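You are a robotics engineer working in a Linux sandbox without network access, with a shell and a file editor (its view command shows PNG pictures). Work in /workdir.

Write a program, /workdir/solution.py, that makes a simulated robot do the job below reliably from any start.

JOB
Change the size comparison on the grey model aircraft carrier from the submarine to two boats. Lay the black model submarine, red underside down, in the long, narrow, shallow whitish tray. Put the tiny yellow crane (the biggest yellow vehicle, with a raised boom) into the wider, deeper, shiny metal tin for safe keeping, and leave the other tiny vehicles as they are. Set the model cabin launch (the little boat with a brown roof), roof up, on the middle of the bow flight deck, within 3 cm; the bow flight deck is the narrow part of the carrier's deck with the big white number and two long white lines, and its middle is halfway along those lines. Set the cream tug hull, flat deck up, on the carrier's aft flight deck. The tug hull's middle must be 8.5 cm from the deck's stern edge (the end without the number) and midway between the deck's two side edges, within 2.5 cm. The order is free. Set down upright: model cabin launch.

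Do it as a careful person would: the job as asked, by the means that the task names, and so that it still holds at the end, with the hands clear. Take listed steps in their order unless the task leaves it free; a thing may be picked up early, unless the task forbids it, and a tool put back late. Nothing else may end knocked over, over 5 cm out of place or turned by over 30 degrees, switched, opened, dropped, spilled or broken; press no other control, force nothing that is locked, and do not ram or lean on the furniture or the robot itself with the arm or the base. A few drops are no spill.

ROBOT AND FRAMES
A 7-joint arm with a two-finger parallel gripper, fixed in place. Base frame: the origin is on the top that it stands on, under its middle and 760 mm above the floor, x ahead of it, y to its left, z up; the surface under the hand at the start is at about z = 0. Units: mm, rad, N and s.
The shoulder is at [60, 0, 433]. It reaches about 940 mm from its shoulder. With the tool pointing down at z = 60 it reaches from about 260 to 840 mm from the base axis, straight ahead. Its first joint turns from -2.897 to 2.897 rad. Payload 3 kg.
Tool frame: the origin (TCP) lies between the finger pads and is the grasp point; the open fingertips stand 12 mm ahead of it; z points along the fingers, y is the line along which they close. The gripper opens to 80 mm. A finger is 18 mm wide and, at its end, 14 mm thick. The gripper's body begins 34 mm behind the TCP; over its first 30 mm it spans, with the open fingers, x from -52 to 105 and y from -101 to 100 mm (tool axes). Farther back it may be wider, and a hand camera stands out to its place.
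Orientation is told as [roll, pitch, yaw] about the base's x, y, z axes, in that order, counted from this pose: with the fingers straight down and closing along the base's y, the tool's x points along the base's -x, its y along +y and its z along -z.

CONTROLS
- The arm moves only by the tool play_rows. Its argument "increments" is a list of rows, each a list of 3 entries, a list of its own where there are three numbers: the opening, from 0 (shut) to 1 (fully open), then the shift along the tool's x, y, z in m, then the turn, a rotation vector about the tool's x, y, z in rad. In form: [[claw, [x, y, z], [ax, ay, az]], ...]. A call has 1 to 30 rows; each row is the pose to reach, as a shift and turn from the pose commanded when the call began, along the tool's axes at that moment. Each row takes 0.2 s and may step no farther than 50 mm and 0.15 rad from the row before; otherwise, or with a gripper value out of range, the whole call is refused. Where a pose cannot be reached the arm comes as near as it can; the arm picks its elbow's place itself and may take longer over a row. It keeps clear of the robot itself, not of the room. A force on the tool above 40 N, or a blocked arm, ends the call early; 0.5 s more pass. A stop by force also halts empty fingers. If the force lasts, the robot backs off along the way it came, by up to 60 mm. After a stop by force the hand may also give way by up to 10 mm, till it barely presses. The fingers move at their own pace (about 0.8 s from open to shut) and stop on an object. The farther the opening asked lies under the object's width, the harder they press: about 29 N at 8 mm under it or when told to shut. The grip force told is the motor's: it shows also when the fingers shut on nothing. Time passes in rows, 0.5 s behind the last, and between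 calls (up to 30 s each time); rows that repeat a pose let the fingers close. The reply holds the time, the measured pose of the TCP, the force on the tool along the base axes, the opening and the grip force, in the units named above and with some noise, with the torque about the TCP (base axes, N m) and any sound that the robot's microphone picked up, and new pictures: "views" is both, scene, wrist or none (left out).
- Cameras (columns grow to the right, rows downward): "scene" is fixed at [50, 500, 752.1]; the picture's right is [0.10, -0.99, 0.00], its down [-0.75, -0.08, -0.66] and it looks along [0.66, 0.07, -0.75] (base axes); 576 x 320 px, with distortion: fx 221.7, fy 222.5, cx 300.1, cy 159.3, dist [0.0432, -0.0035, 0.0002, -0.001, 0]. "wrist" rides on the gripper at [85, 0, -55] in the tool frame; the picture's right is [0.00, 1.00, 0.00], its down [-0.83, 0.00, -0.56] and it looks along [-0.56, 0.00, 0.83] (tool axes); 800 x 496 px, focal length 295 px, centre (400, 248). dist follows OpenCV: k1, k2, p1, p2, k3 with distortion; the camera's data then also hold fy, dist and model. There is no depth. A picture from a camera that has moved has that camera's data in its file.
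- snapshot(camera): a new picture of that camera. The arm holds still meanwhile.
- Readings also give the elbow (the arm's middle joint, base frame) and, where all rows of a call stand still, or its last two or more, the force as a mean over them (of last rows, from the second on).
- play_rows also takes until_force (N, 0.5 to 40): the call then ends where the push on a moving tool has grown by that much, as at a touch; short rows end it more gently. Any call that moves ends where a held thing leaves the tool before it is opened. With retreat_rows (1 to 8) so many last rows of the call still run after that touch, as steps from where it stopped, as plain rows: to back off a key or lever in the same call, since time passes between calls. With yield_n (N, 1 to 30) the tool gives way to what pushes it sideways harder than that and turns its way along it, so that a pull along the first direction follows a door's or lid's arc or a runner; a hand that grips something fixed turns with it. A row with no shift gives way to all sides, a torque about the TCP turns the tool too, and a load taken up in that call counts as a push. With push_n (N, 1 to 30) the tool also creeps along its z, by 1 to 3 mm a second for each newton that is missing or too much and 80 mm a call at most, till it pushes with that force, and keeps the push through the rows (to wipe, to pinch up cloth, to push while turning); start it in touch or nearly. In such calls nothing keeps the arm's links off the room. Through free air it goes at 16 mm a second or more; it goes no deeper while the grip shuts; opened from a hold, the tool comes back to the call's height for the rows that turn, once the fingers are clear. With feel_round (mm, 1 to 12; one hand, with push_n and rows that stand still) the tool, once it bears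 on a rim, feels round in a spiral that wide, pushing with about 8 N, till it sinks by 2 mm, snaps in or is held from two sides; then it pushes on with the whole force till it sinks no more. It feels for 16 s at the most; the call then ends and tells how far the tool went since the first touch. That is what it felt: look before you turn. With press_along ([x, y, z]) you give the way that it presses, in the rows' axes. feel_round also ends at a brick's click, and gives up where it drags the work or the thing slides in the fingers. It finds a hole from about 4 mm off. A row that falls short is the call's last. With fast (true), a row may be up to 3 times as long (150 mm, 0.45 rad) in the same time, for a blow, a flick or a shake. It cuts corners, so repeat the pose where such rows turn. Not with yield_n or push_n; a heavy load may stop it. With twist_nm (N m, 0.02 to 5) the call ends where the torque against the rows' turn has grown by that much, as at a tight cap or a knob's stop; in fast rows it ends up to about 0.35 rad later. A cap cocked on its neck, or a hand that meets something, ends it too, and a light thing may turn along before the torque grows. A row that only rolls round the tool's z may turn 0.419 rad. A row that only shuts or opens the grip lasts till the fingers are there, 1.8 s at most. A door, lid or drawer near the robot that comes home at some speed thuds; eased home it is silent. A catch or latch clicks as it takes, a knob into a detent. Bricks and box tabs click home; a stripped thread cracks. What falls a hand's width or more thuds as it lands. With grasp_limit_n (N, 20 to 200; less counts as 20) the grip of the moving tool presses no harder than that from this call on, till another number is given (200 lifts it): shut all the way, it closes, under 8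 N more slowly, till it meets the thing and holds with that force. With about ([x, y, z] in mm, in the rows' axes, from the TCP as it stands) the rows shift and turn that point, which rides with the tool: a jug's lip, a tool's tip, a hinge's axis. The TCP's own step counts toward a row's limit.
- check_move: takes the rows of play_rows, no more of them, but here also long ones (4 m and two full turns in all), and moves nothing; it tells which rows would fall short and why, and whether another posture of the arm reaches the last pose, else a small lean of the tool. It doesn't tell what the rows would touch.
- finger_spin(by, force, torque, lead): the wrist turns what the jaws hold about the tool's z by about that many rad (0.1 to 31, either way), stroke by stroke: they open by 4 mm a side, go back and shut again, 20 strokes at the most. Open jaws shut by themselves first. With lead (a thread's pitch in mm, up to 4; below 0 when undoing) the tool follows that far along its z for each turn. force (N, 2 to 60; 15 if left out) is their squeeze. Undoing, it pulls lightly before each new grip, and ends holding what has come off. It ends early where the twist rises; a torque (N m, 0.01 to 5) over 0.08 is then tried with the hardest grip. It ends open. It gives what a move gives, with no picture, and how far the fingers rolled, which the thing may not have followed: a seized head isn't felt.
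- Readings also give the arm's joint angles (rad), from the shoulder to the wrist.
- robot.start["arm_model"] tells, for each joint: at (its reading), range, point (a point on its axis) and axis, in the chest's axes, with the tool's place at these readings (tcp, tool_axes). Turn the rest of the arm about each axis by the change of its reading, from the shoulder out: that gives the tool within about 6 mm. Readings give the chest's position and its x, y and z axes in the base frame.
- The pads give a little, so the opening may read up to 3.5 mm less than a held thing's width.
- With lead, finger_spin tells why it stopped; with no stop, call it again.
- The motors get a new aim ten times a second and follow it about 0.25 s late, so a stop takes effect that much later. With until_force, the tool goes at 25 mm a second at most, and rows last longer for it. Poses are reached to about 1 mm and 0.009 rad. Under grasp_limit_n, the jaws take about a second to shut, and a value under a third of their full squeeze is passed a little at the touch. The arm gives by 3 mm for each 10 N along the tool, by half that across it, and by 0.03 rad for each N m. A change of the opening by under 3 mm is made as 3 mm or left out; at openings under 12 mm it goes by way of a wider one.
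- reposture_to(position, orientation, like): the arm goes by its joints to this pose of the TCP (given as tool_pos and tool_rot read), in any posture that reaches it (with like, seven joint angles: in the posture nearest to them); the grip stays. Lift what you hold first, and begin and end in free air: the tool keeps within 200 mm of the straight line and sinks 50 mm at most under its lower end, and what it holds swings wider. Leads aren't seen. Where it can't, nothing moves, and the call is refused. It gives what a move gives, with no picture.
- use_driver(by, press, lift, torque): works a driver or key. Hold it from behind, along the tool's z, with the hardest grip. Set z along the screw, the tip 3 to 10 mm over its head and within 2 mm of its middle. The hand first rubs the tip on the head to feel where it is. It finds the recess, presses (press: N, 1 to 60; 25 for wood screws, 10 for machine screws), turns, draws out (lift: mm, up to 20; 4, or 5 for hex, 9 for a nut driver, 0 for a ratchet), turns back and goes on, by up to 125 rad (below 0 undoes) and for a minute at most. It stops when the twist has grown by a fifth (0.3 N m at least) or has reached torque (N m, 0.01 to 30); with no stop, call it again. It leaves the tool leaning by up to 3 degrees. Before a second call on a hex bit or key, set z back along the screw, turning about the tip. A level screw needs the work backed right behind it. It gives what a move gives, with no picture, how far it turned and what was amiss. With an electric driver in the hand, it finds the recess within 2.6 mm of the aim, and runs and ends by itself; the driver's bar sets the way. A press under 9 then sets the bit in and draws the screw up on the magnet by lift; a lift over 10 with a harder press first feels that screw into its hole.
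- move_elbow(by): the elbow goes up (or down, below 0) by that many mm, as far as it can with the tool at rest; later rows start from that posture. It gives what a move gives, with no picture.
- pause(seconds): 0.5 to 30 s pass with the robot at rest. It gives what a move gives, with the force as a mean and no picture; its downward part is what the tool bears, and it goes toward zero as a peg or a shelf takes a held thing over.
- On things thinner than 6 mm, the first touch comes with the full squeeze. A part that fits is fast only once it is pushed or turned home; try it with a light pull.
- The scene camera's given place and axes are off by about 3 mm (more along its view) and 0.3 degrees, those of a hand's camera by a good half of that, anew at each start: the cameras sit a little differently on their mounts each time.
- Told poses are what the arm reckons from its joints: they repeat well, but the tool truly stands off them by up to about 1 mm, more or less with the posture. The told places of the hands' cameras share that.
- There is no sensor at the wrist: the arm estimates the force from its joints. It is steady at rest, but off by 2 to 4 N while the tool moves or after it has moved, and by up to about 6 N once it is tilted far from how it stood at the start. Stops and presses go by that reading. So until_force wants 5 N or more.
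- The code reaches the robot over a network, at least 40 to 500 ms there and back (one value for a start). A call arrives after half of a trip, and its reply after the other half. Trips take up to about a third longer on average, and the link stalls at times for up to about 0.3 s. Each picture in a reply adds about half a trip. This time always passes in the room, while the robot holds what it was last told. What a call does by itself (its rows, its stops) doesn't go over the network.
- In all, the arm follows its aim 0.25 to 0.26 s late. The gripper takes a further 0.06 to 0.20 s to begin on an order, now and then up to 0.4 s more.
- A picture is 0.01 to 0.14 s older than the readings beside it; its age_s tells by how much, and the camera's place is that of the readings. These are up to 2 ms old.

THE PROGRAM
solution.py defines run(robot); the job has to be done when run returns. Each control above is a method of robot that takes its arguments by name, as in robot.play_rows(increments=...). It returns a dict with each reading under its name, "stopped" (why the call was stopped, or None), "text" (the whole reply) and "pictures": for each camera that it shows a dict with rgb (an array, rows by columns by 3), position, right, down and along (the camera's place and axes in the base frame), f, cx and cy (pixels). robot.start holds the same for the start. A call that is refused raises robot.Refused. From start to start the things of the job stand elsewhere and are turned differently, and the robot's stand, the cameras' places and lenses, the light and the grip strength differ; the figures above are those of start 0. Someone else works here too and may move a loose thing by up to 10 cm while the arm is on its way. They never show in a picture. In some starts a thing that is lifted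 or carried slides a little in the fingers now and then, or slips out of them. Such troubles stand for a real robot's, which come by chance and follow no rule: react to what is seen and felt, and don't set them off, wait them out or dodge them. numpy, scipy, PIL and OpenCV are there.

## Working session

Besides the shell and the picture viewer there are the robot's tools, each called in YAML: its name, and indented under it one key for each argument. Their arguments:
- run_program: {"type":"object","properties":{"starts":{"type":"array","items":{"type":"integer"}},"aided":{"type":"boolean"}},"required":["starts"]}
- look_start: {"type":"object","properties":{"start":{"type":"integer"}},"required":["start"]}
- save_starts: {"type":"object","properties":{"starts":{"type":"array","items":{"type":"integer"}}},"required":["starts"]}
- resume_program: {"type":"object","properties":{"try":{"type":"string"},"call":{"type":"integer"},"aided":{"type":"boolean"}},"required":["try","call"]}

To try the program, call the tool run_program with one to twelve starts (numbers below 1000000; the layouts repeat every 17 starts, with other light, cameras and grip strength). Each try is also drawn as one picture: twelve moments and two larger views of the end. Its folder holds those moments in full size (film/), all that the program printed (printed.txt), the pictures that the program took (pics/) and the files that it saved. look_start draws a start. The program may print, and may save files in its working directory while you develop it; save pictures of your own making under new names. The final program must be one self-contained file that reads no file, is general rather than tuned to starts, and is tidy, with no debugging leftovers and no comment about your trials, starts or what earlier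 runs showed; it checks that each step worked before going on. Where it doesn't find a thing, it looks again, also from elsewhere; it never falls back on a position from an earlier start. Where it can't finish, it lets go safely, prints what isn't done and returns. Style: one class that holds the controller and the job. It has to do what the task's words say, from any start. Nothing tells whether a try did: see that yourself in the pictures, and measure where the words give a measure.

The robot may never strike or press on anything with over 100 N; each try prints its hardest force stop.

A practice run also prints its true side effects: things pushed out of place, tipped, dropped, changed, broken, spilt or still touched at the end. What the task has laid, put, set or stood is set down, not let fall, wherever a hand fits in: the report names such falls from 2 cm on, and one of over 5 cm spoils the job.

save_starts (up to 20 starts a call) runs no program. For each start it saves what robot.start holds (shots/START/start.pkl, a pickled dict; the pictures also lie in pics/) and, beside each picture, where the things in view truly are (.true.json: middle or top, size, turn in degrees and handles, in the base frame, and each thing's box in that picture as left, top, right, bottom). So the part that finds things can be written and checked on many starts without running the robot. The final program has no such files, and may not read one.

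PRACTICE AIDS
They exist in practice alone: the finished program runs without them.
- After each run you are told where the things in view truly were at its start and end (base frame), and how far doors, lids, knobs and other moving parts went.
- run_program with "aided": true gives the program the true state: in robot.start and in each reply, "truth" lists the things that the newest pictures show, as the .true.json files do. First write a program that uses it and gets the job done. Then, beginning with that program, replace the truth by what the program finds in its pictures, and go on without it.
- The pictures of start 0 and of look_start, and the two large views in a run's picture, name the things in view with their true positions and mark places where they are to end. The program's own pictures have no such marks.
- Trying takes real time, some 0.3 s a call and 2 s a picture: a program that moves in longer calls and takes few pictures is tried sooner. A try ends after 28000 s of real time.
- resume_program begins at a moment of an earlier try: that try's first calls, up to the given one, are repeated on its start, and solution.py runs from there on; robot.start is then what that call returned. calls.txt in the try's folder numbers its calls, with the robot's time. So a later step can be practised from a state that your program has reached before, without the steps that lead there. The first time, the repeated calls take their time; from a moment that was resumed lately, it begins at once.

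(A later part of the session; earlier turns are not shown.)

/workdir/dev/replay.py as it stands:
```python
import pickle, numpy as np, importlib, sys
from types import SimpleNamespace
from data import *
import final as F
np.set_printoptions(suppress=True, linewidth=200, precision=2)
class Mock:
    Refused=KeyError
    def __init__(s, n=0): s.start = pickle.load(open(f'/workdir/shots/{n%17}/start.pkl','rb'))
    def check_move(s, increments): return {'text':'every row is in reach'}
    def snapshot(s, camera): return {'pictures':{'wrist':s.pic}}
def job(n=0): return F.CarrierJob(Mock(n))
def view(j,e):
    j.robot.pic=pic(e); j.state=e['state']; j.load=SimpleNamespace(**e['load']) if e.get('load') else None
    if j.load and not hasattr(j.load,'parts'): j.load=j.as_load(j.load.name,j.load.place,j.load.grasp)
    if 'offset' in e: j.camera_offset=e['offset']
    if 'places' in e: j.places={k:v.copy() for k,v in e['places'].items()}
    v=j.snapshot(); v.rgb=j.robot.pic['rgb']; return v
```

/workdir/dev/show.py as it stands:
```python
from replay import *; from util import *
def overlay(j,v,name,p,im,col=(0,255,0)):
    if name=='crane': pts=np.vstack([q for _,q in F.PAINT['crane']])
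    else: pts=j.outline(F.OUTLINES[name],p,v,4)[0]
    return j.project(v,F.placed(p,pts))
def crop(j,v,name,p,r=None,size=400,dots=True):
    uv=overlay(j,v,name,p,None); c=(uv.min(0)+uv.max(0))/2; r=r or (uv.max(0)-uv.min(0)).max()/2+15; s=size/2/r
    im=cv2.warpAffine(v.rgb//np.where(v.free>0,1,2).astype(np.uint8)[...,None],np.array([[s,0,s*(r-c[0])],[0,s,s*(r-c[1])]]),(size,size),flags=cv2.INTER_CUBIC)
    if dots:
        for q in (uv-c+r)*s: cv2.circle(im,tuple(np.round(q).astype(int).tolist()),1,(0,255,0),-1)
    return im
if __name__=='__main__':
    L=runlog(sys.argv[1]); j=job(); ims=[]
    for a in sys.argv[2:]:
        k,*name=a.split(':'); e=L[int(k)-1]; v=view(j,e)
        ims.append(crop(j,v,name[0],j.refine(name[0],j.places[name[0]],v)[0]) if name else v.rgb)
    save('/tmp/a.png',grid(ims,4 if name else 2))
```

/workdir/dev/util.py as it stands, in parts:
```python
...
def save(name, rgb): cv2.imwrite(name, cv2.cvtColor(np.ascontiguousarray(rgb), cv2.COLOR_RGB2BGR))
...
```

run_program:
  starts: [34,35,39,43,48,50]
  aided: true

```text
start 34: the program ran to its end; ended at 517 s after 270 calls; force stops 0; side effects: model lifeboat tipped; model lifeboat was dropped, not set down; model cabin launch was let fall 8 cm into its place; picture: runs/013_start34/film.png
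truly, at the start (base frame, mm): model submarine middle [619.0, 215.0, 99.0], turned -87.0 degrees; weighing tray top [324.0, 156.0, 1.0], turned -86.0 degrees; tiny crash crane middle [623.0, 388.0, 92.0], turned -90.0 degrees; offcut tin middle [394.0, 483.0, 14.0], turned -64.0 degrees; model cabin launch middle [249.0, 443.0, 16.0], turned -90.0 degrees; bow flight deck top [652.0, 580.0, 82.0], turned -90.0 degrees; tug hull middle [362.0, 682.0, 10.0], turned -85.0 degrees; aft flight deck top [638.0, 215.0, 82.0], turned -90.0 degrees; tiny folded-wing radar plane middle [505.0, 403.0, 12.0], turned -90.0 degrees; sprue corner middle [497.0, 263.0, 2.0], turned -90.0 degrees; tiny wide-winged bomber middle [548.0, 420.0, 28.0], turned -90.0 degrees; tiny narrow delta jet middle [497.0, 436.0, 9.0], turned -90.0 degrees; ship nameplate middle [566.0, 407.0, 26.0], turned -90.0 degrees; dark runner with a middle pin middle [537.0, 395.0, 5.0], turned -90.0 degrees; aircraft sprue middle [524.0, 456.0, 18.0], turned -90.0 degrees; tiny tow tractor middle [639.0, 438.0, 87.0], turned -90.0 degrees
truly, at the end (base frame, mm): model submarine middle [324.0, 157.0, 21.0], turned -87.0 degrees; weighing tray top [324.0, 156.0, 1.0], turned -86.0 degrees; offcut tin middle [393.0, 483.0, 14.0], turned -64.0 degrees; model cabin launch middle [366.0, 502.0, 14.0], turned 157.0 degrees; bow flight deck top [652.0, 580.0, 82.0], turned -90.0 degrees; tug hull middle [638.0, 215.0, 92.0], turned -89.0 degrees; aft flight deck top [638.0, 215.0, 82.0], turned -90.0 degrees; model aircraft carrier middle [636.0, 404.0, 96.0], turned -90.0 degrees; short dark pinned offcut middle [537.0, 225.0, 4.0], turned -90.0 degrees; thick dark runner with an end pin middle [531.0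, 188.0, 5.0], turned -90.0 degrees; dark T-shaped runner middle [521.0, 205.0, 5.0], turned -90.0 degrees; plain light sprue rod middle [529.0, 141.0, 4.0], turned -90.0 degrees; very thin light sprue rod middle [514.0, 194.0, 4.0], turned -90.0 degrees; light runner with three pins middle [518.0, 155.0, 5.0], turned -90.0 degrees; long light runner with a short branch middle [508.0, 180.0, 5.0], turned -90.0 degrees; tiny tow tractor middle [639.0, 438.0, 87.0], turned -90.0 degrees
truly, parts that move: dial turns from 0 (shut) to 355 (open) degrees: 0 at the start, 0 to 0 on the way, 0 at the end; booklet cover turns from 0 (shut) to 180 (open) degrees: -0 at the start, -0 to -0 on the way, -0 at the end; kitchen scale tare button slides from 0 (shut) to 2 (open) mm: -0 at the start, -0 to -0 on the way, -0 at the end
submarine: it slipped out of the fingers
crane: the crane is nowhere to be seen
launch: it slipped out of the fingers
launch: the launch is nowhere to be seen
tug: it slipped out of the fingers
crane: it slipped out of the fingers
crane: it does not show where it was
crane: something is in the way under it
launch: the launch is nowhere to be seen
Not done: the launch is not in its place at the carrier.

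start 35: the program ran to its end; ended at 778 s after 352 calls; force stops 0; side effects: offcut was pushed out of place; submarine was dropped, not set down; tug hull was dropped, not set down; tug hull was let fall 5 cm into its place; picture: runs/013_start35/film.png
truly, at the start (base frame, mm): model submarine middle [619.0, 165.0, 99.0], turned -87.0 degrees; weighing tray top [320.0, 162.0, 1.0], turned 87.0 degrees; tiny crash crane middle [623.0, 338.0, 92.0], turned -90.0 degrees; offcut tin middle [389.0, 455.0, 14.0], turned -88.0 degrees; model cabin launch middle [238.0, 159.0, 16.0], turned -90.0 degrees; bow flight deck top [652.0, 530.0, 82.0], turned -90.0 degrees; tug hull middle [355.0, 587.0, 10.0], turned -85.0 degrees; aft flight deck top [638.0, 165.0, 82.0], turned -90.0 degrees; frigate hull middle [180.0, 590.0, 9.0], turned -93.0 degrees; destroyer hull middle [250.0, 600.0, 9.0], turned -78.0 degrees; tiny jet middle [190.0, 172.0, 4.0], turned -90.0 degrees; spare runner middle [190.0, 170.0, 2.0], turned -90.0 degrees
truly, at the end (base frame, mm): model submarine middle [481.0, 200.0, 17.0], turned -85.0 degrees; weighing tray top [320.0, 162.0, 1.0], turned 87.0 degrees; tiny crash crane middle [393.0, 459.0, 7.0], turned 159.0 degrees; offcut tin middle [390.0, 455.0, 14.0], turned -88.0 degrees; tug hull middle [671.0, 163.0, 92.0], turned -84.0 degrees; aft flight deck top [669.0, 166.0, 82.0], turned -84.0 degrees; short dark pinned offcut middle [537.0, 176.0, 4.0], turned -90.0 degrees; thick dark runner with an end pin middle [531.0, 139.0, 5.0], turned -90.0 degrees; model aircraft carrier middle [648.0, 354.0, 96.0], turned -84.0 degrees; dark T-shaped runner middle [521.0, 156.0, 5.0], turned -90.0 degrees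; very thin light sprue rod middle [516.0, 144.0, 4.0], turned -87.0 degrees; long light runner with a short branch middle [513.0, 131.0, 5.0], turned -96.0 degrees; plain light sprue rod middle [529.0, 91.0, 4.0], turned -90.0 degrees; light runner with three pins middle [518.0, 106.0, 5.0], turned -90.0 degrees; short light pinned offcut middle [509.0, 151.0, 4.0], turned -97.0 degrees; long light runner with a long branch middle [505.0, 135.0, 5.0], turned -99.0 degrees
truly, parts that move: dial turns from 0 (shut) to 355 (open) degrees: 0 at the start, 0 to 0 on the way, 0 at the end; booklet cover turns from 0 (shut) to 180 (open) degrees: -0 at the start, -0 to -0 on the way, -0 at the end; kitchen scale tare button slides from 0 (shut) to 2 (open) mm: -0 at the start, -0 to -0 on the way, -0 at the end
submarine: it does not show where it was
submarine: it slipped out of the fingers
crane: it slipped out of the fingers
crane: something is in the way of the hand
crane: it does not show where it was
launch: it slipped out of the fingers
tug: it slipped out of the fingers
submarine: the hand finds no room to take it and set it down
submarine: the hand finds no room to take it and set it down
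submarine: the hand finds no room to take it and set it down
submarine: the hand finds no room to take it and set it down
Not done: the submarine is not in its place at the tray.

start 39: the program ran to its end; ended at 528 s after 225 calls; force stops 0; side effects: submarine was dropped, not set down; tug hull was let fall 3 cm into its place; picture: runs/013_start39/film.png
truly, at the start (base frame, mm): model submarine middle [590.0, -286.0, 99.0], turned -132.0 degrees; weighing tray top [310.0, -75.0, 1.0], turned 54.0 degrees; tiny crash crane middle [716.0, -166.0, 92.0], turned -135.0 degrees; offcut tin middle [537.0, 152.0, 14.0], turned -45.0 degrees; model cabin launch middle [363.0, -128.0, 16.0], turned -135.0 degrees; bow flight deck top [871.0, -51.0, 82.0], turned -135.0 degrees; tug hull middle [748.0, 218.0, 10.0], turned -130.0 degrees; aft flight deck top [603.0, -299.0, 82.0], turned -135.0 degrees; booklet cover middle [420.0, -236.0, 3.0], turned to -0.0 degrees (shut 0.0, open 180.0); instruction booklet middle [420.0, -236.0, 1.0], turned -136.0 degrees; plain light sprue rod middle [474.0, -275.0, 4.0], turned -135.0 degrees; dial middle [219.0, -516.0, 48.0], turned to 0.0 degrees (shut 0.0, open 355.0); light runner with three pins middle [476.0, -256.0, 5.0], turned -135.0 degrees; stubby thick light offcut middle [461.0, -231.0, 5.0], turned -135.0 degrees; thin dark sprue rod middle [467.0, -235.0, 4.0], turned -132.0 degrees; long light runner with a short branch middle [486.0, -232.0, 5.0], turned -135.0 degrees
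truly, at the end (base frame, mm): model submarine middle [491.0, -201.0, 12.0], turned -124.0 degrees; weighing tray top [310.0, -75.0, 1.0], turned 54.0 degrees; offcut tin middle [537.0, 152.0, 14.0], turned -45.0 degrees; model cabin launch middle [875.0, -48.0, 98.0], turned 45.0 degrees; bow flight deck top [871.0, -51.0, 82.0], turned -135.0 degrees; tug hull middle [609.0, -287.0, 92.0], turned -130.0 degrees; aft flight deck top [603.0, -299.0, 82.0], turned -135.0 degrees; short dark pinned offcut middle [541.0, -223.0, 4.0], turned -135.0 degrees; thick dark runner with an end pin middle [511.0, -244.0, 5.0], turned -136.0 degrees; dark T-shaped runner middle [516.0, -225.0, 5.0], turned -136.0 degrees; very thin light sprue rod middle [504.0, -229.0, 4.0], turned -136.0 degrees; long light runner with a short branch middle [487.0, -232.0, 5.0], turned -139.0 degrees; model aircraft carrier middle [735.0, -163.0, 96.0], turned -135.0 degrees; short light pinned offcut middle [498.0, -214.0, 4.0], turned -136.0 degrees; short thin dark sprue rod middle [516.0, -194.0, 4.0], turned -135.0 degrees; light runner with three pins middle [475.0, -256.0, 5.0], turned -138.0 degrees
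truly, parts that move: booklet cover turns from 0 (shut) to 180 (open) degrees: -0 at the start, -0 to -0 on the way, -0 at the end; dial turns from 0 (shut) to 355 (open) degrees: 0 at the start, 0 to 0 on the way, 0 at the end; turntable platter turns from 0 (shut) to 360 (open) degrees: -0 at the start, -0 to -0 on the way, -0 at the end; kitchen scale tare button slides from 0 (shut) to 2 (open) mm: -0 at the start, -0 to -0 on the way, -0 at the end
submarine: it slipped out of the fingers
submarine: the submarine is nowhere to be seen
crane: it slipped out of the fingers
crane: it does not show where it was
launch: it slipped out of the fingers
launch: something is in the way of the hand
tug: it slipped out of the fingers
submarine: the submarine is nowhere to be seen
Not done: the submarine is not in its place at the tray.

start 43: the program ran to its end; ended at 1317 s after 703 calls; force stops 0; side effects: model lifeboat tipped; model lifeboat was dropped, not set down; model cabin launch was let fall 9 cm into its place; tug hull was let fall 4 cm into its place; picture: runs/013_start43/film.png
truly, at the start (base frame, mm): model submarine middle [619.0, 265.0, 99.0], turned -87.0 degrees; weighing tray top [265.0, 287.0, 1.0], turned -90.0 degrees; tiny crash crane middle [623.0, 438.0, 92.0], turned -90.0 degrees; offcut tin middle [376.0, 374.0, 14.0], turned -63.0 degrees; model cabin launch middle [456.0, 505.0, 16.0], turned -90.0 degrees; bow flight deck top [652.0, 630.0, 82.0], turned -90.0 degrees; tug hull middle [384.0, 697.0, 10.0], turned -85.0 degrees; aft flight deck top [638.0, 265.0, 82.0], turned -90.0 degrees; booklet cover middle [464.0, 180.0, 3.0], turned to -0.0 degrees (shut 0.0, open 180.0); instruction booklet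 middle [464.0, 180.0, 1.0], turned -91.0 degrees; dial middle [520.0, -160.0, 48.0], turned to 0.0 degrees (shut 0.0, open 355.0); plain light sprue rod middle [529.0, 190.0, 4.0], turned -90.0 degrees; stubby thick light offcut middle [490.0, 212.0, 5.0], turned -90.0 degrees; light runner with three pins middle [518.0, 205.0, 5.0], turned -90.0 degrees; thin dark sprue rod middle [497.0, 214.0, 4.0], turned -87.0 degrees; long light runner with a short branch middle [508.0, 230.0, 5.0], turned -90.0 degrees
truly, at the end (base frame, mm): model submarine middle [356.0, 358.0, 20.0], turned -88.0 degrees; weighing tray top [265.0, 287.0, 1.0], turned -90.0 degrees; tiny crash crane middle [305.0, 344.0, 10.0], turned 117.0 degrees; offcut tin middle [371.0, 377.0, 14.0], turned -63.0 degrees; model cabin launch middle [458.0, 426.0, 8.0], turned -100.0 degrees; bow flight deck top [651.0, 630.0, 82.0], turned -90.0 degrees; tug hull middle [638.0, 277.0, 92.0], turned -88.0 degrees; aft flight deck top [639.0, 265.0, 82.0], turned -90.0 degrees; model aircraft carrier middle [636.0, 454.0, 96.0], turned -90.0 degrees; short dark pinned offcut middle [537.0, 275.0, 4.0], turned -90.0 degrees; sprue stub middle [531.0, 382.0, 7.0], turned -90.0 degrees; ship nameplate middle [566.0, 457.0, 26.0], turned -90.0 degrees; thick dark runner with an end pin middle [531.0, 238.0, 5.0], turned -90.0 degrees; dark T-shaped runner middle [521.0, 255.0, 5.0], turned -90.0 degrees; wooden display base middle [651.0, 469.0, 15.0], turned -90.0 degrees; tiny forklift middle [518.0, 386.0, 5.0], turned -90.0 degrees
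truly, parts that move: booklet cover turns from 0 (shut) to 180 (open) degrees: -0 at the start, -0 to -0 on the way, -0 at the end; dial turns from 0 (shut) to 355 (open) degrees: 0 at the start, 0 to 0 on the way, 0 at the end; kitchen scale tare button slides from 0 (shut) to 2 (open) mm: -0 at the start, -0 to -0 on the way, -0 at the end; turntable platter turns from 0 (shut) to 360 (open) degrees: -0 at the start, -0 to -0 on the way, -0 at the end; turntable switch slides from 0 (shut) to 10 (open) mm: 0 at the start, 0 to 0 on the way, 0 at the end
submarine: it slipped out of the fingers
submarine: the submarine is nowhere to be seen
crane: it slipped out of the fingers
crane: something is in the way under it
crane: something is in the way under it
crane: something is in the way under it
crane: something is in the way under it
crane: something is in the way under it
crane: something is in the way under it
crane: something is in the way under it
crane: the crane is nowhere to be seen
launch: something is in the way of the hand
launch: something is in the way of the hand
launch: something is in the way of the hand
launch: something is in the way of the hand
launch: the launch is nowhere to be seen
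tug: something is in the way of the hand
tug: something is in the way of the hand
tug: something is in the way of the hand
tug: it slipped out of the fingers
submarine: the submarine is nowhere to be seen
crane: it does not show where it was
crane: it slipped out of the fingers
crane: something is in the way under it
crane: something is in the way under it
crane: it slipped out of the fingers
crane: the hand finds no room to take it and set it down
crane: the hand finds no room to take it and set it down
crane: the hand finds no room to take it and set it down
launch: the hand finds no room to take it and set it down
launch: the hand finds no room to take it and set it down
launch: the hand finds no room to take it and set it down
launch: the hand finds no room to take it and set it down
launch: the hand finds no room to take it and set it down
launch: the hand finds no room to take it and set it down
launch: the hand finds no room to take it and set it down
launch: the launch is nowhere to be seen
Not done: the submarine is not in its place at the tray.
Not done: the crane is not in its place at the tin.
Not done: the launch is not in its place at the carrier.

start 48: the program ran to its end; ended at 979 s after 442 calls; force stops 0; side effects: model lifeboat tipped; model lifeboat was dropped, not set down; model cabin launch was let fall 9 cm into its place; picture: runs/013_start48/film.png
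truly, at the start (base frame, mm): model submarine middle [619.0, 215.0, 99.0], turned -87.0 degrees; weighing tray top [301.0, 212.0, 1.0], turned 61.0 degrees; tiny crash crane middle [623.0, 388.0, 92.0], turned -90.0 degrees; offcut tin middle [248.0, 403.0, 14.0], turned 11.0 degrees; model cabin launch middle [441.0, 495.0, 16.0], turned -90.0 degrees; bow flight deck top [652.0, 580.0, 82.0], turned -90.0 degrees; tug hull middle [447.0, 625.0, 10.0], turned -85.0 degrees; aft flight deck top [638.0, 215.0, 82.0], turned -90.0 degrees; sprue corner middle [497.0, 263.0, 2.0], turned -90.0 degrees; short light pinned offcut middle [500.0, 200.0, 4.0], turned -90.0 degrees; thin dark sprue rod middle [492.0, 185.0, 4.0], turned -90.0 degrees; long light runner with a long branch middle [497.0, 186.0, 5.0], turned -90.0 degrees; dark T-shaped runner middle [521.0, 205.0, 5.0], turned -90.0 degrees; weighing tray middle [301.0, 212.0, 7.0], turned 61.0 degrees; stubby thick light offcut middle [490.0, 162.0, 5.0], turned -90.0 degrees; long light runner with a short branch middle [508.0, 180.0, 5.0], turned -90.0 degrees
truly, at the end (base frame, mm): model submarine middle [660.0, 281.0, 96.0], turned -91.0 degrees; weighing tray top [301.0, 212.0, 1.0], turned 61.0 degrees; tiny crash crane middle [503.0, 423.0, 10.0], turned -67.0 degrees; offcut tin middle [248.0, 403.0, 14.0], turned 11.0 degrees; model cabin launch middle [515.0, 555.0, 13.0], turned -54.0 degrees; bow flight deck top [652.0, 580.0, 82.0], turned -90.0 degrees; tug hull middle [447.0, 625.0, 10.0], turned -85.0 degrees; aft flight deck top [638.0, 215.0, 82.0], turned -90.0 degrees; tiny tow tractor middle [622.0, 444.0, 87.0], turned -90.0 degrees; tiny tow tractor middle [639.0, 438.0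, 87.0], turned -90.0 degrees; sprue stub middle [620.0, 452.0, 84.0], turned -90.0 degrees; tiny fire truck middle [626.0, 472.0, 89.0], turned -90.0 degrees; sprue stub middle [628.0, 482.0, 88.0], turned -90.0 degrees; model aircraft carrier middle [636.0, 404.0, 96.0], turned -90.0 degrees; tiny wide-winged bomber middle [553.0, 421.0, 28.0], turned -89.0 degrees; ship nameplate middle [573.0, 408.0, 26.0], turned -88.0 degrees
truly, parts that move: dial turns from 0 (shut) to 355 (open) degrees: 0 at the start, 0 to 0 on the way, 0 at the end; booklet cover turns from 0 (shut) to 180 (open) degrees: -0 at the start, -0 to -0 on the way, -0 at the end
submarine: it does not show where it was
submarine: the submarine is nowhere to be seen
crane: it slipped out of the fingers
crane: something is in the way of the hand
crane: something is in the way of the hand
crane: something is in the way of the hand
crane: something is in the way of the hand
crane: something is in the way of the hand
crane: something is in the way of the hand
crane: something is in the way of the hand
launch: it slipped out of the fingers
launch: the launch is nowhere to be seen
tug: its place is not free
submarine: the submarine is nowhere to be seen
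crane: something is in the way of the hand
crane: something is in the way of the hand
crane: something is in the way of the hand
crane: something is in the way of the hand
crane: the hand finds no room to take it and set it down
crane: something is in the way of the hand
crane: something is in the way of the hand
crane: something is in the way of the hand
launch: the launch is nowhere to be seen
tug: its place is not free
Not done: the submarine is not in its place at the tray.
Not done: the crane is not in its place at the tin.
Not done: the launch is not in its place at the carrier.
Not done: the tug is not in its place at the carrier.

start 50: the program ran to its end; ended at 777 s after 440 calls; force stops 1, the hardest at 40 N; side effects: deck fire truck tipped; deck tractor tipped; deck tractor tipped; model lifeboat tipped; deck tractor on the floor; deck stub on the floor; picture: runs/013_start50/film.png
truly, at the start (base frame, mm): model submarine middle [619.0, 265.0, 99.0], turned -87.0 degrees; weighing tray top [306.0, 257.0, 1.0], turned -81.0 degrees; tiny crash crane middle [623.0, 438.0, 92.0], turned -90.0 degrees; offcut tin middle [364.0, 475.0, 14.0], turned -169.0 degrees; model cabin launch middle [373.0, 262.0, 16.0], turned -90.0 degrees; bow flight deck top [652.0, 630.0, 82.0], turned -90.0 degrees; tug hull middle [373.0, 752.0, 10.0], turned -85.0 degrees; aft flight deck top [638.0, 265.0, 82.0], turned -90.0 degrees; tiny jet middle [190.0, 272.0, 4.0], turned -90.0 degrees; spare runner middle [190.0, 270.0, 2.0], turned -90.0 degrees; frigate hull middle [180.0, 690.0, 9.0], turned -93.0 degrees; destroyer hull middle [250.0, 700.0, 9.0], turned -78.0 degrees; weighing tray middle [306.0, 257.0, 7.0], turned -81.0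 degrees; cork sanding block middle [190.0, 100.0, 12.0], turned -82.0 degrees
truly, at the end (base frame, mm): model submarine middle [308.0, 256.0, 21.0], turned -81.0 degrees; weighing tray top [307.0, 257.0, 1.0], turned -81.0 degrees; offcut tin middle [303.0, 424.0, 14.0], turned -168.0 degrees; model cabin launch middle [358.0, 262.0, 13.0], turned -89.0 degrees; bow flight deck top [829.0, 632.0, 57.0], turned -118.0 degrees; tug hull middle [677.0, 318.0, 98.0], turned -119.0 degrees; aft flight deck top [646.0, 319.0, 95.0], turned -118.0 degrees; masking tape middle [500.0, -300.0, 13.0], turned -90.0 degrees; dial middle [520.0, -160.0, 48.0], turned to 0.0 degrees (shut 0.0, open 355.0); kitchen timer middle [520.0, -160.0, 17.0], turned -90.0 degrees
truly, parts that move: dial turns from 0 (shut) to 355 (open) degrees: 0 at the start, 0 to 0 on the way, 0 at the end; booklet cover turns from 0 (shut) to 180 (open) degrees: -0 at the start, -0 to -0 on the way, -0 at the end; kitchen scale tare button slides from 0 (shut) to 2 (open) mm: -0 at the start, -0 to -0 on the way, -0 at the end
submarine: it slipped out of the fingers
crane: it slipped out of the fingers
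crane: something is in the way of the hand
crane: something is in the way of the hand
crane: something is in the way of the hand
crane: something is in the way of the hand
crane: something is in the way of the hand
crane: something is in the way of the hand
crane: it does not show where it was
launch: the launch is nowhere to be seen
tug: it slipped out of the fingers
crane: something is in the way of the hand
crane: something is in the way of the hand
crane: something is in the way of the hand
crane: something is in the way of the hand
crane: something is in the way of the hand
crane: something is in the way of the hand
crane: something is in the way of the hand
crane: the fingers did not get hold of it
crane: the carrier is nowhere to be seen
launch: the carrier is nowhere to be seen
tug: the carrier is nowhere to be seen
Not done: the crane is not in its place at the tin.
Not done: the launch is not in its place at the carrier.
Not done: the tug is not in its place at the carrier.
```

```bash
cd /workdir/dev; python summ.py 013 | grep -vE "STOP row|TRUTH moved|^\(" | cut -c1-150 | uniq -f2 | head -190
```

```text
== 013_start34  516.2
     60.3    TRUTH DROP submarine 12 12 [323.4 162.   70.6   0.    0.    1.6]
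     65.5 LET_GO RuntimeError('it slipped out of the fingers') None
     70.0    TRUTH now submarine [324.0, 157.0, 21.0] -87.0 1
     97.5 LET_GO LookupError('the crane is nowhere to be seen') None
    131.0    TRUTH DROP launch 9 25 [368.6 518.2  90.5  -0.    0.3   2.4]
    139.4 LET_GO RuntimeError('it slipped out of the fingers') None
  BAD  143.0 search#23 launch 1 0.41 [718.46 430.47  82.     1.53] err [-351.5  -71.5   81. ] -69° tilt 81 rival ['0.39', '0.38'] cpu 0.1
  BAD  146.0 search#24 launch 1 0.41 [718.44 429.62  82.     1.52] err [-351.8  -70.7   81. ] -69° tilt 81 rival ['0.39', '0.38'] cpu 0.1
  BAD  148.4 search#25 launch 1 0.53 [602.5  517.32  82.     0.25] err [-210.8 -106.1   81. ] -142° tilt 81 rival ['0.51', '0.49'] cpu 0.5
  BAD  151.7 search#26 launch 1 0.51 [572.33 485.35  82.     1.49] err [-195.5  -64.9   81. ] -71° tilt 81 rival ['0.41', '0.37'] cpu 0.1
  BAD  153.4 search#27 launch 1 0.44 [535.11 441.81   0.     1.58] err [-178.3  -10.3   -1. ] -66° tilt 81 rival ['0.42', '0.40'] cpu 0.1
  BAD  153.4 search#27 launch 5 0.80 [250.03 447.62   0.     1.56] err [86.4 95.8 -1. ] -67° tilt 81 rival ['0.58', '0.56'] cpu 2.0
  BAD  158.4 search#28 launch 1 0.48 [364.23 496.47   4.     2.93] err [0.4 6.2 3. ] 10° tilt 81 rival ['0.37', '0.27'] cpu 0.1
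  BAD  160.5 search#29 launch 1 0.48 [503.88 511.49   0.     1.59] err [-122.3  -62.2   -1. ] -66° tilt 81 rival ['0.43', '0.38'] cpu 0.1
  BAD  165.6 search#30 launch 1 0.57 [ 594.75 -348.68    0.      0.02] err [-542.   694.1   -1. ] -155° tilt 81 rival ['0.52', '0.49'] cpu 0.1
  BAD  168.1 search#31 launch 1 0.44 [ 735.1  -463.44    0.      0.  ] err [-716.1  744.9   -1. ] -156° tilt 81 rival ['0.43', '0.43'] cpu 0.1
  BAD  191.0 search#36 launch 5 0.56 [ 504.74 -200.96    0.      0.48] err [-401.5  593.3   -1. ] -129° tilt 81 rival ['0.56', '0.54'] cpu 1.9
  BAD  196.3 search#37 launch 1 0.58 [ 594.76 -349.27    0.      0.01] err [-542.3  694.6   -1. ] -156° tilt 81 rival ['0.52', '0.50'] cpu 0.1
  BAD  198.7 search#38 launch 1 0.43 [ 731.09 -464.51    0.      0.  ] err [-712.8  747.4   -1. ] -156° tilt 81 rival ['0.43', '0.41'] cpu 0.1
  BAD  202.8 search#39 launch 1 0.52 [ 544.64 -211.72    0.      1.73] err [-442.4  587.6   -1. ] -58° tilt 81 rival ['0.49', '0.41'] cpu 0.1
  BAD  207.4 search#40 launch 1 0.57 [ 165.6  -119.08    0.      1.59] err [-57.3 650.4  -1. ] -66° tilt 81 rival ['0.41', '0.34'] cpu 0.1
    207.4    TRUTH now launch [367.0, 502.0, 14.0] 157.0 81
    207.4 LET_GO LookupError('the launch is nowhere to be seen') None
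    239.0    TRUTH DROP tug 4 21 [432.7 622.7  78.5   0.    0.    1.6]
    248.2 LET_GO RuntimeError('it slipped out of the fingers') None
  BAD  253.4 search#46 tug 1 0.46 [592.51 325.55  82.     4.89] err [-311.  -140.2   82. ] -174° tilt 0 rival ['0.45', '0.43'] cpu 0.4
  BAD  257.4 search#47 tug 1 0.45 [676.95 117.42   0.    -0.  ] err [-524.5 -209.9    0. ] -94° tilt 0 rival ['0.43', '0.43'] cpu 0.4
  BAD  266.7 search#49 tug 1 0.44 [484.23 489.88   0.     7.78] err [-139.5  -43.6    0. ] -8° tilt 0 rival ['0.43', '0.42'] cpu 0.5
  BAD  266.7 search#49 tug 5 0.84 [361.43 682.35   0.     1.68] err [61.1 65.5  0. ] 2° tilt 0 rival ['0.59', '0.55'] cpu 3.6
    276.1    TRUTH now tug [431.0, 626.0, 10.0] -86.0 0
    311.9    TRUTH now tug [638.0, 215.0, 92.0] -89.0 0
    315.4    TRUTH now submarine [324.0, 157.0, 21.0] -87.0 1
    348.9    TRUTH DROP crane 7 10 [457.  467.2  89.2  -0.   -0.   -0.6]
    354.2 LET_GO RuntimeError('it slipped out of the fingers') None
    360.5    TRUTH now crane [467.0, 491.0, 3.0] -12.0 99
    368.8 track#69 crane False 0.11 d 2.5 err [2.8 4.5 8. ] -49° tilt 99
    368.8 LET_GO RuntimeError('it does not show where it was') None
    374.2    TRUTH now crane [467.0, 491.0, 3.0] -12.0 99
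    384.7 track#73 crane False -0.14 d 3.0 err [1.3 1.9 8. ] -61° tilt 99
    387.5 track#74 crane False -0.93 d 23.0 err [-17.7   8.5   8. ] -96° tilt 99
    400.2 LET_GO RuntimeError('something is in the way under it') crane
    414.8    TRUTH now crane [463.0, 488.0, 3.0] 13.0 99
    430.3 track#80 crane False 0.01 d 0.0 err [0.5 5.8 8. ] -15° tilt 99
    450.8    TRUTH now crane [396.0, 487.0, 7.0] -60.0 99
  BAD  455.3 search#83 launch 1 0.40 [718.7  429.69  82.     1.53] err [-352.9  -71.3   81. ] -69° tilt 81 rival ['0.38', '0.37'] cpu 0.1
  BAD  458.2 search#84 launch 1 0.41 [718.62 430.03  82.     1.53] err [-352.7  -71.5   81. ] -69° tilt 81 rival ['0.37', '0.37'] cpu 0.1
  BAD  461.3 search#85 launch 1 0.54 [602.7  517.09  82.     0.29] err [-212.  -106.4   81. ] -140° tilt 81 rival ['0.51', '0.50'] cpu 0.4
  BAD  464.5 search#86 launch 1 0.54 [572.42 492.31  82.     1.53] err [-193.8  -71.7   81. ] -69° tilt 81 rival ['0.38', '0.37'] cpu 0.1
  BAD  464.5 search#86 launch 5 0.56 [ 504.74 -200.96    0.      0.48] err [-402.4  592.9   -1. ] -129° tilt 81 rival ['0.56', '0.54'] cpu 1.9
  BAD  471.6 search#87 launch 1 0.58 [ 594.63 -348.9     0.      0.  ] err [-542.9  693.9   -1. ] -156° tilt 81 rival ['0.58', '0.52'] cpu 0.1
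  BAD  473.9 search#88 launch 1 0.44 [ 473.71 -375.4     0.      2.36] err [-442.   765.6   -1. ] -21° tilt 81 rival ['0.42', '0.41'] cpu 0.1
  BAD  476.0 search#89 launch 1 0.61 [ 597.79 -361.26    0.     -0.  ] err [-550.7  704.1   -1. ] -157° tilt 81 rival ['0.54', '0.52'] cpu 0.1
  BAD  478.1 search#90 launch 1 0.44 [ 691.6  -473.86    0.     -0.  ] err [-681.   771.1   -1. ] -157° tilt 81 rival ['0.41', '0.40'] cpu 0.1
  BAD  498.9 search#95 launch 5 0.56 [ 537.93 -215.78    0.      1.93] err [-438.7  593.5   -1. ] -46° tilt 81 rival ['0.51', '0.50'] cpu 1.9
  BAD  504.1 search#96 launch 1 0.58 [ 544.08 -209.95    0.      1.73] err [-442.1  585.8   -1. ] -57° tilt 81 rival ['0.53', '0.51'] cpu 0.1
  BAD  508.3 search#97 launch 1 0.41 [ 217.71 -514.11    0.      0.47] err [-260.5  993.3   -1. ] -130° tilt 81 rival ['0.35', '0.35'] cpu 0.1
  BAD  511.7 search#98 launch 1 0.44 [ 164.55 -110.63    0.      1.6 ] err [-53.9 642.6  -1. ] -65° tilt 81 rival ['0.44', '0.42'] cpu 0.1
    511.7    TRUTH now launch [366.0, 502.0, 14.0] 157.0 81
    511.7 LET_GO LookupError('the launch is nowhere to be seen') None
    516.2    TRUTH now tug [638.0, 215.0, 92.0] -89.0 0
== 013_start35  777.3
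     49.9 track#8 submarine False 0.00 d 1.0 err [-67.3   7.8   1. ] 1° tilt 7
     49.9 LET_GO RuntimeError('it does not show where it was') None
     79.7    TRUTH DROP submarine 2 12 [580.5 210.7 124.1   0.   -0.    1.6]
     87.0 LET_GO RuntimeError('it slipped out of the fingers') None
  BAD   91.6 search#15 submarine 1 0.27 [474.25 186.67   0.     1.66] err [-6.9 -7.6 12. ] 8° tilt 111 rival ['0.15'] cpu 2.0
  BAD   96.6 search#16 submarine 1 0.19 [468.28 207.26   0.     1.79] err [13.3 -0.6 12. ] 15° tilt 111 rival ['0.17', '0.16'] cpu 2.5
  BAD  105.1 search#17 submarine 1 0.15 [679.34 237.96  82.     1.97] err [  55.  -209.7   94. ] 26° tilt 111 rival ['0.15', '0.14'] cpu 3.3
  BAD  105.1 search#17 submarine 4 0.87 [622.45 163.97  82.     1.62] err [ -21.9 -156.8   94. ] 5° tilt 111 rival ['0.50', '0.34'] cpu 10.9
  BAD  123.8 search#18 submarine 1 0.44 [472.49 190.85   0.     1.5 ] err [-2.9 -5.6 12. ] -1° tilt 111 rival ['0.21', '0.19'] cpu 2.9
  BAD  129.0 search#19 submarine 1 0.67 [474.82 190.04   0.     1.51] err [-3.5 -8.  12. ] 0° tilt 111 rival ['0.18', '0.16'] cpu 3.8
    129.0    roll -119
    129.0    TRUTH now submarine [467.0, 194.0, 9.0] -93.0 111
    136.0 ROLL_UPRIGHT
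  BAD  157.0 search#21 submarine 1 0.68 [474.01 189.92   0.     1.55] err [-3.  -7.1 12. ] 0° tilt 111 rival ['0.10', '0.00'] cpu 3.2
    157.0    roll -119
    157.0    TRUTH now submarine [467.0, 193.0, 9.0] -91.0 111
    162.6 ROLL_UPRIGHT
  BAD  182.7 search#23 submarine 1 0.66 [473.54 190.67   0.     1.56] err [-3.2 -7.6 12. ] 0° tilt 111 rival ['0.21', '0.00'] cpu 3.3
    182.7    roll -119
    182.7    TRUTH now submarine [466.0, 194.0, 9.0] -91.0 111
    188.4 ROLL_UPRIGHT
  BAD  208.6 search#25 submarine 1 0.69 [473.37 190.94   0.     1.59] err [-3.2 -7.3 12. ] 0° tilt 111 rival ['0.15', '0.07'] cpu 4.9
    208.6    roll -119
    208.6    TRUTH now submarine [466.0, 194.0, 9.0] -89.0 111
    215.9 ROLL_UPRIGHT
  BAD  236.0 search#27 submarine 1 0.62 [482.1  191.72   0.     1.64] err [-3.8 -6.9  7. ] 0° tilt 64 rival ['0.17', '0.09'] cpu 4.7
    236.0    roll -75
    236.0    TRUTH now submarine [475.0, 195.0, 15.0] -86.0 64
    243.1 ROLL_UPRIGHT
  BAD  261.8 search#29 submarine 1 0.70 [479.42 192.14   0.     7.92] err [-4.4 -8.1  5. ] 0° tilt 83 rival ['0.61', '0.19'] cpu 5.3
    261.8    roll -90
    261.8    TRUTH now submarine [471.0, 196.0, 13.0] -86.0 83
    269.6 ROLL_UPRIGHT
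  BAD  288.5 search#31 submarine 1 0.62 [482.95 194.     0.     1.66] err [-3.7 -7.7  7. ] 0° tilt 66 rival ['0.41', '0.17'] cpu 5.4
    288.5    roll -78
    288.5    TRUTH now submarine [475.0, 197.0, 15.0] -85.0 66
    326.6    TRUTH DROP crane 14 27 [510.4 414.8 103.2  -0.   -0.2   0.3]
    334.1 LET_GO RuntimeError('it slipped out of the fingers') None
    340.9    TRUTH now crane [446.0, 460.0, 3.0] -161.0 99
    352.9 LET_GO RuntimeError('something is in the way of the hand') None
    357.0    TRUTH now crane [446.0, 460.0, 3.0] -161.0 99
    365.0 track#45 crane False -0.35 d 1.8 err [ 4.6 -2.8  8. ] 39° tilt 99
    365.0 LET_GO RuntimeError('it does not show where it was') None
    367.7    TRUTH now crane [446.0, 460.0, 3.0] -161.0 99
    384.8 track#50 crane False 0.08 d 1.4 err [ 3.7 -5.3  8. ] 13° tilt 99
    404.0    TRUTH now crane [393.0, 459.0, 7.0] 159.0 99
    410.9 plan launch carrier 55 None cpu 0.0
    410.9 plan launch bench 110 (array([ 0. ,  1.6, 15.5, 34. , 60. ]), 0, -10, array([ 82. , 419.5,   0. ,   1.5])) cpu 0.3
    428.9    TRUTH DROP launch 9 23 [396.3 327.8  74.8   0.   -0.2   3.1]
    436.6 LET_GO RuntimeError('it slipped out of the fingers') None
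    441.4 search#58 launch 1 none rival [] cpu 0.1
  BAD  449.2 search#60 launch 1 0.80 [398.12 330.16   0.     1.56] err [-4.2  4.1  0. ] 179° tilt 0 rival ['0.55', '0.53'] cpu 0.4
  BAD  452.7 search#61 launch 1 0.55 [609.16  44.46   0.     1.57] err [281.5 215.2   0. ] 179° tilt 0 rival ['0.49', '0.46'] cpu 0.1
  BAD  456.2 search#62 launch 1 0.35 [534.43 143.68   0.     1.56] err [182.3 140.4   0. ] 179° tilt 0 rival ['0.35', '0.30'] cpu 0.1
  BAD  456.2 search#62 launch 4 0.72 [240.45 161.16   0.     1.54] err [ 164.8 -153.6    0. ] 178° tilt 0 rival ['0.68', '0.55'] cpu 1.7
  BAD  461.5 search#63 launch 1 0.41 [181.28 140.01   0.     0.  ] err [ 186.  -212.7    0. ] 90° tilt 0 rival ['0.38', '0.30'] cpu 0.1
  BAD  466.0 search#64 launch 1 0.59 [ 598.14 -410.79    0.     -0.01] err [736.8 204.1   0. ] 89° tilt 0 rival ['0.46', '0.44'] cpu 0.1
  BAD  468.3 search#65 launch 1 0.41 [ 479.54 -428.42    0.      2.45] err [754.4  85.5   0. ] -129° tilt 0 rival ['0.39', '0.39'] cpu 0.1
    497.9    TRUTH now launch [394.0, 326.0, 16.0] -90.0 0
    537.3    TRUTH now launch [651.0, 530.0, 98.0] 35.0 0
    565.3    TRUTH DROP tug 18 20 [659.2 193.2 148.7   0.   -0.    1.7]
    571.5 LET_GO RuntimeError('it slipped out of the fingers') None
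    578.1    TRUTH now tug [658.0, 208.0, 92.0] -84.0 0
    619.7    TRUTH now tug [668.0, 162.0, 92.0] -85.0 0
  BAD  622.8 search#91 submarine 1 0.64 [481.08 195.33   0.     1.65] err [-2.2 -5.9  7. ] 0° tilt 66 rival ['0.00', '0.00'] cpu 2.1
    622.8    roll -75
    622.8    TRUTH now submarine [475.0, 197.0, 15.0] -85.0 66
    627.3 ROLL_UPRIGHT
  BAD  648.2 search#93 submarine 1 0.69 [474.74 194.14   0.     1.63] err [-3.4 -7.5 12. ] 0° tilt 111 rival ['0.22', '0.12'] cpu 3.0
    648.2    roll -119
    648.2    TRUTH now submarine [467.0, 197.0, 9.0] -86.0 111
    653.7 ROLL_UPRIGHT
  BAD  673.9 search#95 submarine 1 0.60 [484.13 197.39   0.     1.67] err [-1.3 -8.   7. ] 0° tilt 65 rival ['0.23', '0.16'] cpu 3.1
    673.9    roll -75
    673.9    TRUTH now submarine [476.0, 198.0, 15.0] -85.0 65
    679.4 ROLL_UPRIGHT
  BAD  698.1 search#97 submarine 1 0.68 [475.55 195.41   0.     1.64] err [-3.1 -7.3 12. ] 0° tilt 111 rival ['0.28', '0.14'] cpu 3.0
    698.1    roll -119
    698.1    TRUTH now submarine [468.0, 198.0, 9.0] -86.0 111
    703.7 ROLL_UPRIGHT
  BAD  723.8 search#99 submarine 1 0.60 [487.2  198.41   0.     1.67] err [-2.1 -6.   7. ] 0° tilt 46 rival ['0.16', '0.00'] cpu 3.2
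    723.8    roll -57
    723.8    TRUTH now submarine [481.0, 200.0, 17.0] -85.0 46
    729.3 plan submarine tray 55 None cpu 0.0
    729.3 plan submarine bench 110 None cpu 0.1
    729.3 plan submarine tray 250 None cpu 0.0
    729.3 plan submarine bench 250 None cpu 0.1
    729.3 LET_GO RuntimeError('the hand finds no room to take it and set it down') None
  BAD  732.5 search#101 submarine 1 0.57 [486.94 197.94   0.     1.66] err [-2.6 -5.7  7. ] 0° tilt 46 rival ['0.13', '0.09'] cpu 4.2
    732.5    roll -57
    732.5    TRUTH now submarine [481.0, 200.0, 17.0] -85.0 46
    739.2 plan submarine tray 55 None cpu 0.0
    739.2 plan submarine bench 110 None cpu 0.1
    739.2 plan submarine tray 250 None cpu 0.0
    739.2 plan submarine bench 250 None cpu 0.1
    739.2 LET_GO RuntimeError('the hand finds no room to take it and set it down') None
  BAD  742.4 search#103 submarine 1 0.56 [487.12 196.01   0.     1.67] err [-4.5 -5.7  7. ] 0° tilt 46 rival ['0.02', '0.00'] cpu 2.0
    742.4    roll -57
    742.4    TRUTH now submarine [481.0, 200.0, 17.0] -85.0 46
    746.9 plan submarine tray 55 None cpu 0.0
    746.9 plan submarine bench 110 None cpu 0.1
    746.9 plan submarine tray 250 None cpu 0.0
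    746.9 plan submarine bench 250 None cpu 0.1
    746.9 LET_GO RuntimeError('the hand finds no room to take it and set it down') None
  BAD  750.0 search#105 submarine 1 0.56 [486.99 195.88   0.     1.67] err [-4.6 -5.6  7. ] 0° tilt 46 rival ['0.11', '0.08'] cpu 3.9
    750.0    roll -57
    750.0    TRUTH now submarine [481.0, 200.0, 17.0] -85.0 46
    756.5 plan submarine tray 55 None cpu 0.0
    756.5 plan submarine bench 110 None cpu 0.1
    756.5 plan submarine tray 250 None cpu 0.0
    756.5 plan submarine bench 250 None cpu 0.1
    756.5 LET_GO RuntimeError('the hand finds no room to take it and set it down') None
  BAD  759.7 search#107 submarine 1 0.57 [487.07 197.25   0.     1.66] err [-3.3 -5.8  7. ] 0° tilt 46 rival ['0.13', '0.04'] cpu 3.0
    759.7    roll -57
    759.7    TRUTH now submarine [481.0, 200.0, 17.0] -85.0 46
    768.8    TRUTH now crane [393.0, 459.0, 7.0] 159.0 99
    771.9    TRUTH now launch [651.0, 530.0, 98.0] 36.0 0
    777.3    TRUTH now tug [671.0, 163.0, 92.0] -84.0 0
== 013_start39  527.0
     64.3    TRUTH DROP submarine 2 13 [ 563.3 -250.4  125.8   -0.     0.     0.8]
     71.6 LET_GO RuntimeError('it slipped out of the fingers') None
  BAD   76.4 search#11 submarine 1 0.08 [ 500.62 -199.45    0.      1.19] err [  7.  -11.7   7. ] 10° tilt 119 rival ['0.08', '0.05'] cpu 2.2
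  BAD   81.7 search#12 submarine 1 0.20 [ 492.17 -211.63    0.      1.15] err [ -7.8 -11.2   7. ] 9° tilt 119 rival ['0.17', '0.09'] cpu 2.8
  BAD   89.2 search#13 submarine 1 0.40 [ 493.22 -213.63    0.      0.97] err [ -8.9 -13.2   7. ] -1° tilt 119 rival ['0.19', '0.13'] cpu 3.3
  BAD   89.2 search#13 submarine 4 0.77 [ 590.57 -286.73   82.      0.84] err [ -17.2 -134.6   89. ] -8° tilt 119 rival ['0.33', '0.29'] cpu 10.8
  BAD  107.8 search#14 submarine 1 0.34 [ 501.17 -201.73    0.      4.  ] err [  5.4 -13.4   7. ] 171° tilt 119 rival ['0.19', '0.18'] cpu 2.9
  BAD  132.4 search#19 submarine 5 0.38 [ 491.94 -205.34    0.      7.27] err [-2.6 -7.6  7. ] 0° tilt 119 rival ['0.29', '0.23'] cpu 11.4
  BAD  147.4 search#20 submarine 1 0.40 [ 491.05 -206.4     0.      0.98] err [-4.  -7.4  7. ] 0° tilt 119 rival ['0.31', '0.13'] cpu 5.4Traceback (most recent call last):
  File "/workdir/dev/summ.py", line 13, in <module>
    if bad: print('  BAD',l[:170])
            ~~~~~^^^^^^^^^^^^^^^^^
BrokenPipeError: [Errno 32] Broken pipe
```

```bash
cd /workdir/dev; grep -E "crane" ../runs/013_start34/say.txt | head -9 | cut -c1-160; sed -n 10,26p ../runs/013_start48/say.txt | cut -c1-160; python show.py 013_start34 13 14;  cp /tmp/a.png /tmp/b.png; python show.py 013_start48 9 10; python - <<'E'
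from PIL import Image
a=Image.open('/tmp/b.png');b=Image.open('/tmp/a.png')
c=Image.new('RGB',(a.width,a.height+b.height));c.paste(a,(0,0));c.paste(b,(0,a.height));c.save('/tmp/a.png')
E
```

```text
  29.2 search#5 crane 1 0.22 [624.44 388.4   82.     1.87] err [-0.3 -1.5  0. ] -9° tilt 0 rival ['-0.30'] cpu 0.3
  76.7 search#12 crane 1 0.27 [624.59 388.34  82.     1.87] err [-0.4 -1.6  0. ] -9° tilt 0 rival [] cpu 0.2
  76.7 search#12 crane 4 0.21 [623.64 388.53  82.     2.24] err [ 0.2 -0.8  0. ] 11° tilt 0 rival ['0.02', '-0.20'] cpu 2.9
  97.5 search#17 crane 5 0.20 [624.22 390.06  82.     2.4 ] err [ 1.3 -2.   0. ] 20° tilt 0 rival ['0.16', '0.15'] cpu 3.0
  97.5 LET_GO LookupError('the crane is nowhere to be seen') None
 321.0 search#59 crane 1 0.31 [624.8  387.71  82.     1.87] err [-1.1 -1.5  0. ] -9° tilt 0 rival ['-0.21', '-0.30'] cpu 0.3
 323.8 search#60 crane 1 0.69 [624.02 387.86  82.     5.16] err [-0.6 -0.8  0. ] 178° tilt 0 rival ['0.21', '-0.17'] cpu 0.8
 323.8    vehicles [[35.0, -3.0], [71.0, 9.0]] crane [-16.  13.   0.]
 327.2 plan crane tin 55 (array([-1. ,  0. ,  2.5, 23. ,  0. ]), 0, 0, array([392.6, 482.7,   4. ,   6. ])) cpu 0.2
  30.2    vehicles [] crane [-17.  12.   0.]
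  38.0 search#6 submarine 1 0.76 [619.47 214.66  82.     1.62] err [-0.4 -0.4  0. ] 0° tilt 0 rival ['0.13', '0.12'] cpu 2.9
  38.0    roll 0
  44.4 search#7 tray 1 0.77 [301.95 211.57   0.     1.06] err [ 0.1 -1.   0. ] 0° tilt None rival ['0.60', '0.48'] cpu 0.5
  44.4 plan submarine tray 55 (array([ 6. ,  0. ,  4.5, 34. ,  0. ]), 0, 0, array([301.9, 211.6,   4. ,   1.1])) cpu 0.2
  48.6    TRUTH moved model submarine [619.0, 215.0, 99.0] -87.0 -> [668.0, 272.0, 99.0] -92.0 3
  48.6    TRUTH moved model submarine [668.0, 272.0, 99.0] -92.0 -> [660.0, 281.0, 96.0] -91.0 56
  48.6 track#8 submarine False 0.00 d 3.2 err [-63.9  39.7   6. ] 4° tilt 56
  48.6 LET_GO RuntimeError('it does not show where it was') None
  51.4 search#9 submarine 1 0.13 [765.72 259.47   0.     7.87] err [ -19.7 -106.1  -76. ] 1° tilt 56 rival ['0.12', '0.10'] cpu 2.8
  57.2 search#10 submarine 1 0.26 [666.79 250.74  82.     7.82] err [-30.1  -7.3   6. ] -1° tilt 56 rival ['0.17', '0.12'] cpu 3.0
  65.2 search#11 carrier 1 0.84 [636.98 404.93  82.     1.57] err [ 0.9 -1.   0. ] 0° tilt None rival ['0.21'] cpu 0.9
  65.2 search#11 submarine 1 0.25 [490.03 498.64   0.    -0.1 ] err [214.6 173.7 -76. ] -94° tilt 56 rival ['0.22', '0.19'] cpu 3.2
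  65.2 search#11 submarine 4 0.77 [620.12 214.75  82.     1.62] err [-66.9  38.7   6. ] 3° tilt 56 rival ['0.38', '0.22'] cpu 10.8
  83.5 search#12 submarine 1 0.21 [674.77 190.13  82.     1.52] err [-90.6 -16.4   6. ] -1° tilt 56 rival ['0.13', '0.13'] cpu 3.0
  88.3 search#13 submarine 1 0.44 [668.32 279.11  82.     1.55] err [-1.7 -8.4  6. ] 0° tilt 56 rival ['0.15', '0.15'] cpu 2.9
  93.4 search#14 submarine 1 0.45 [667.45 279.54  82.     1.56] err [-1.3 -7.5  6. ] 0° tilt 56 rival ['0.13', '0.00'] cpu 2.9
```

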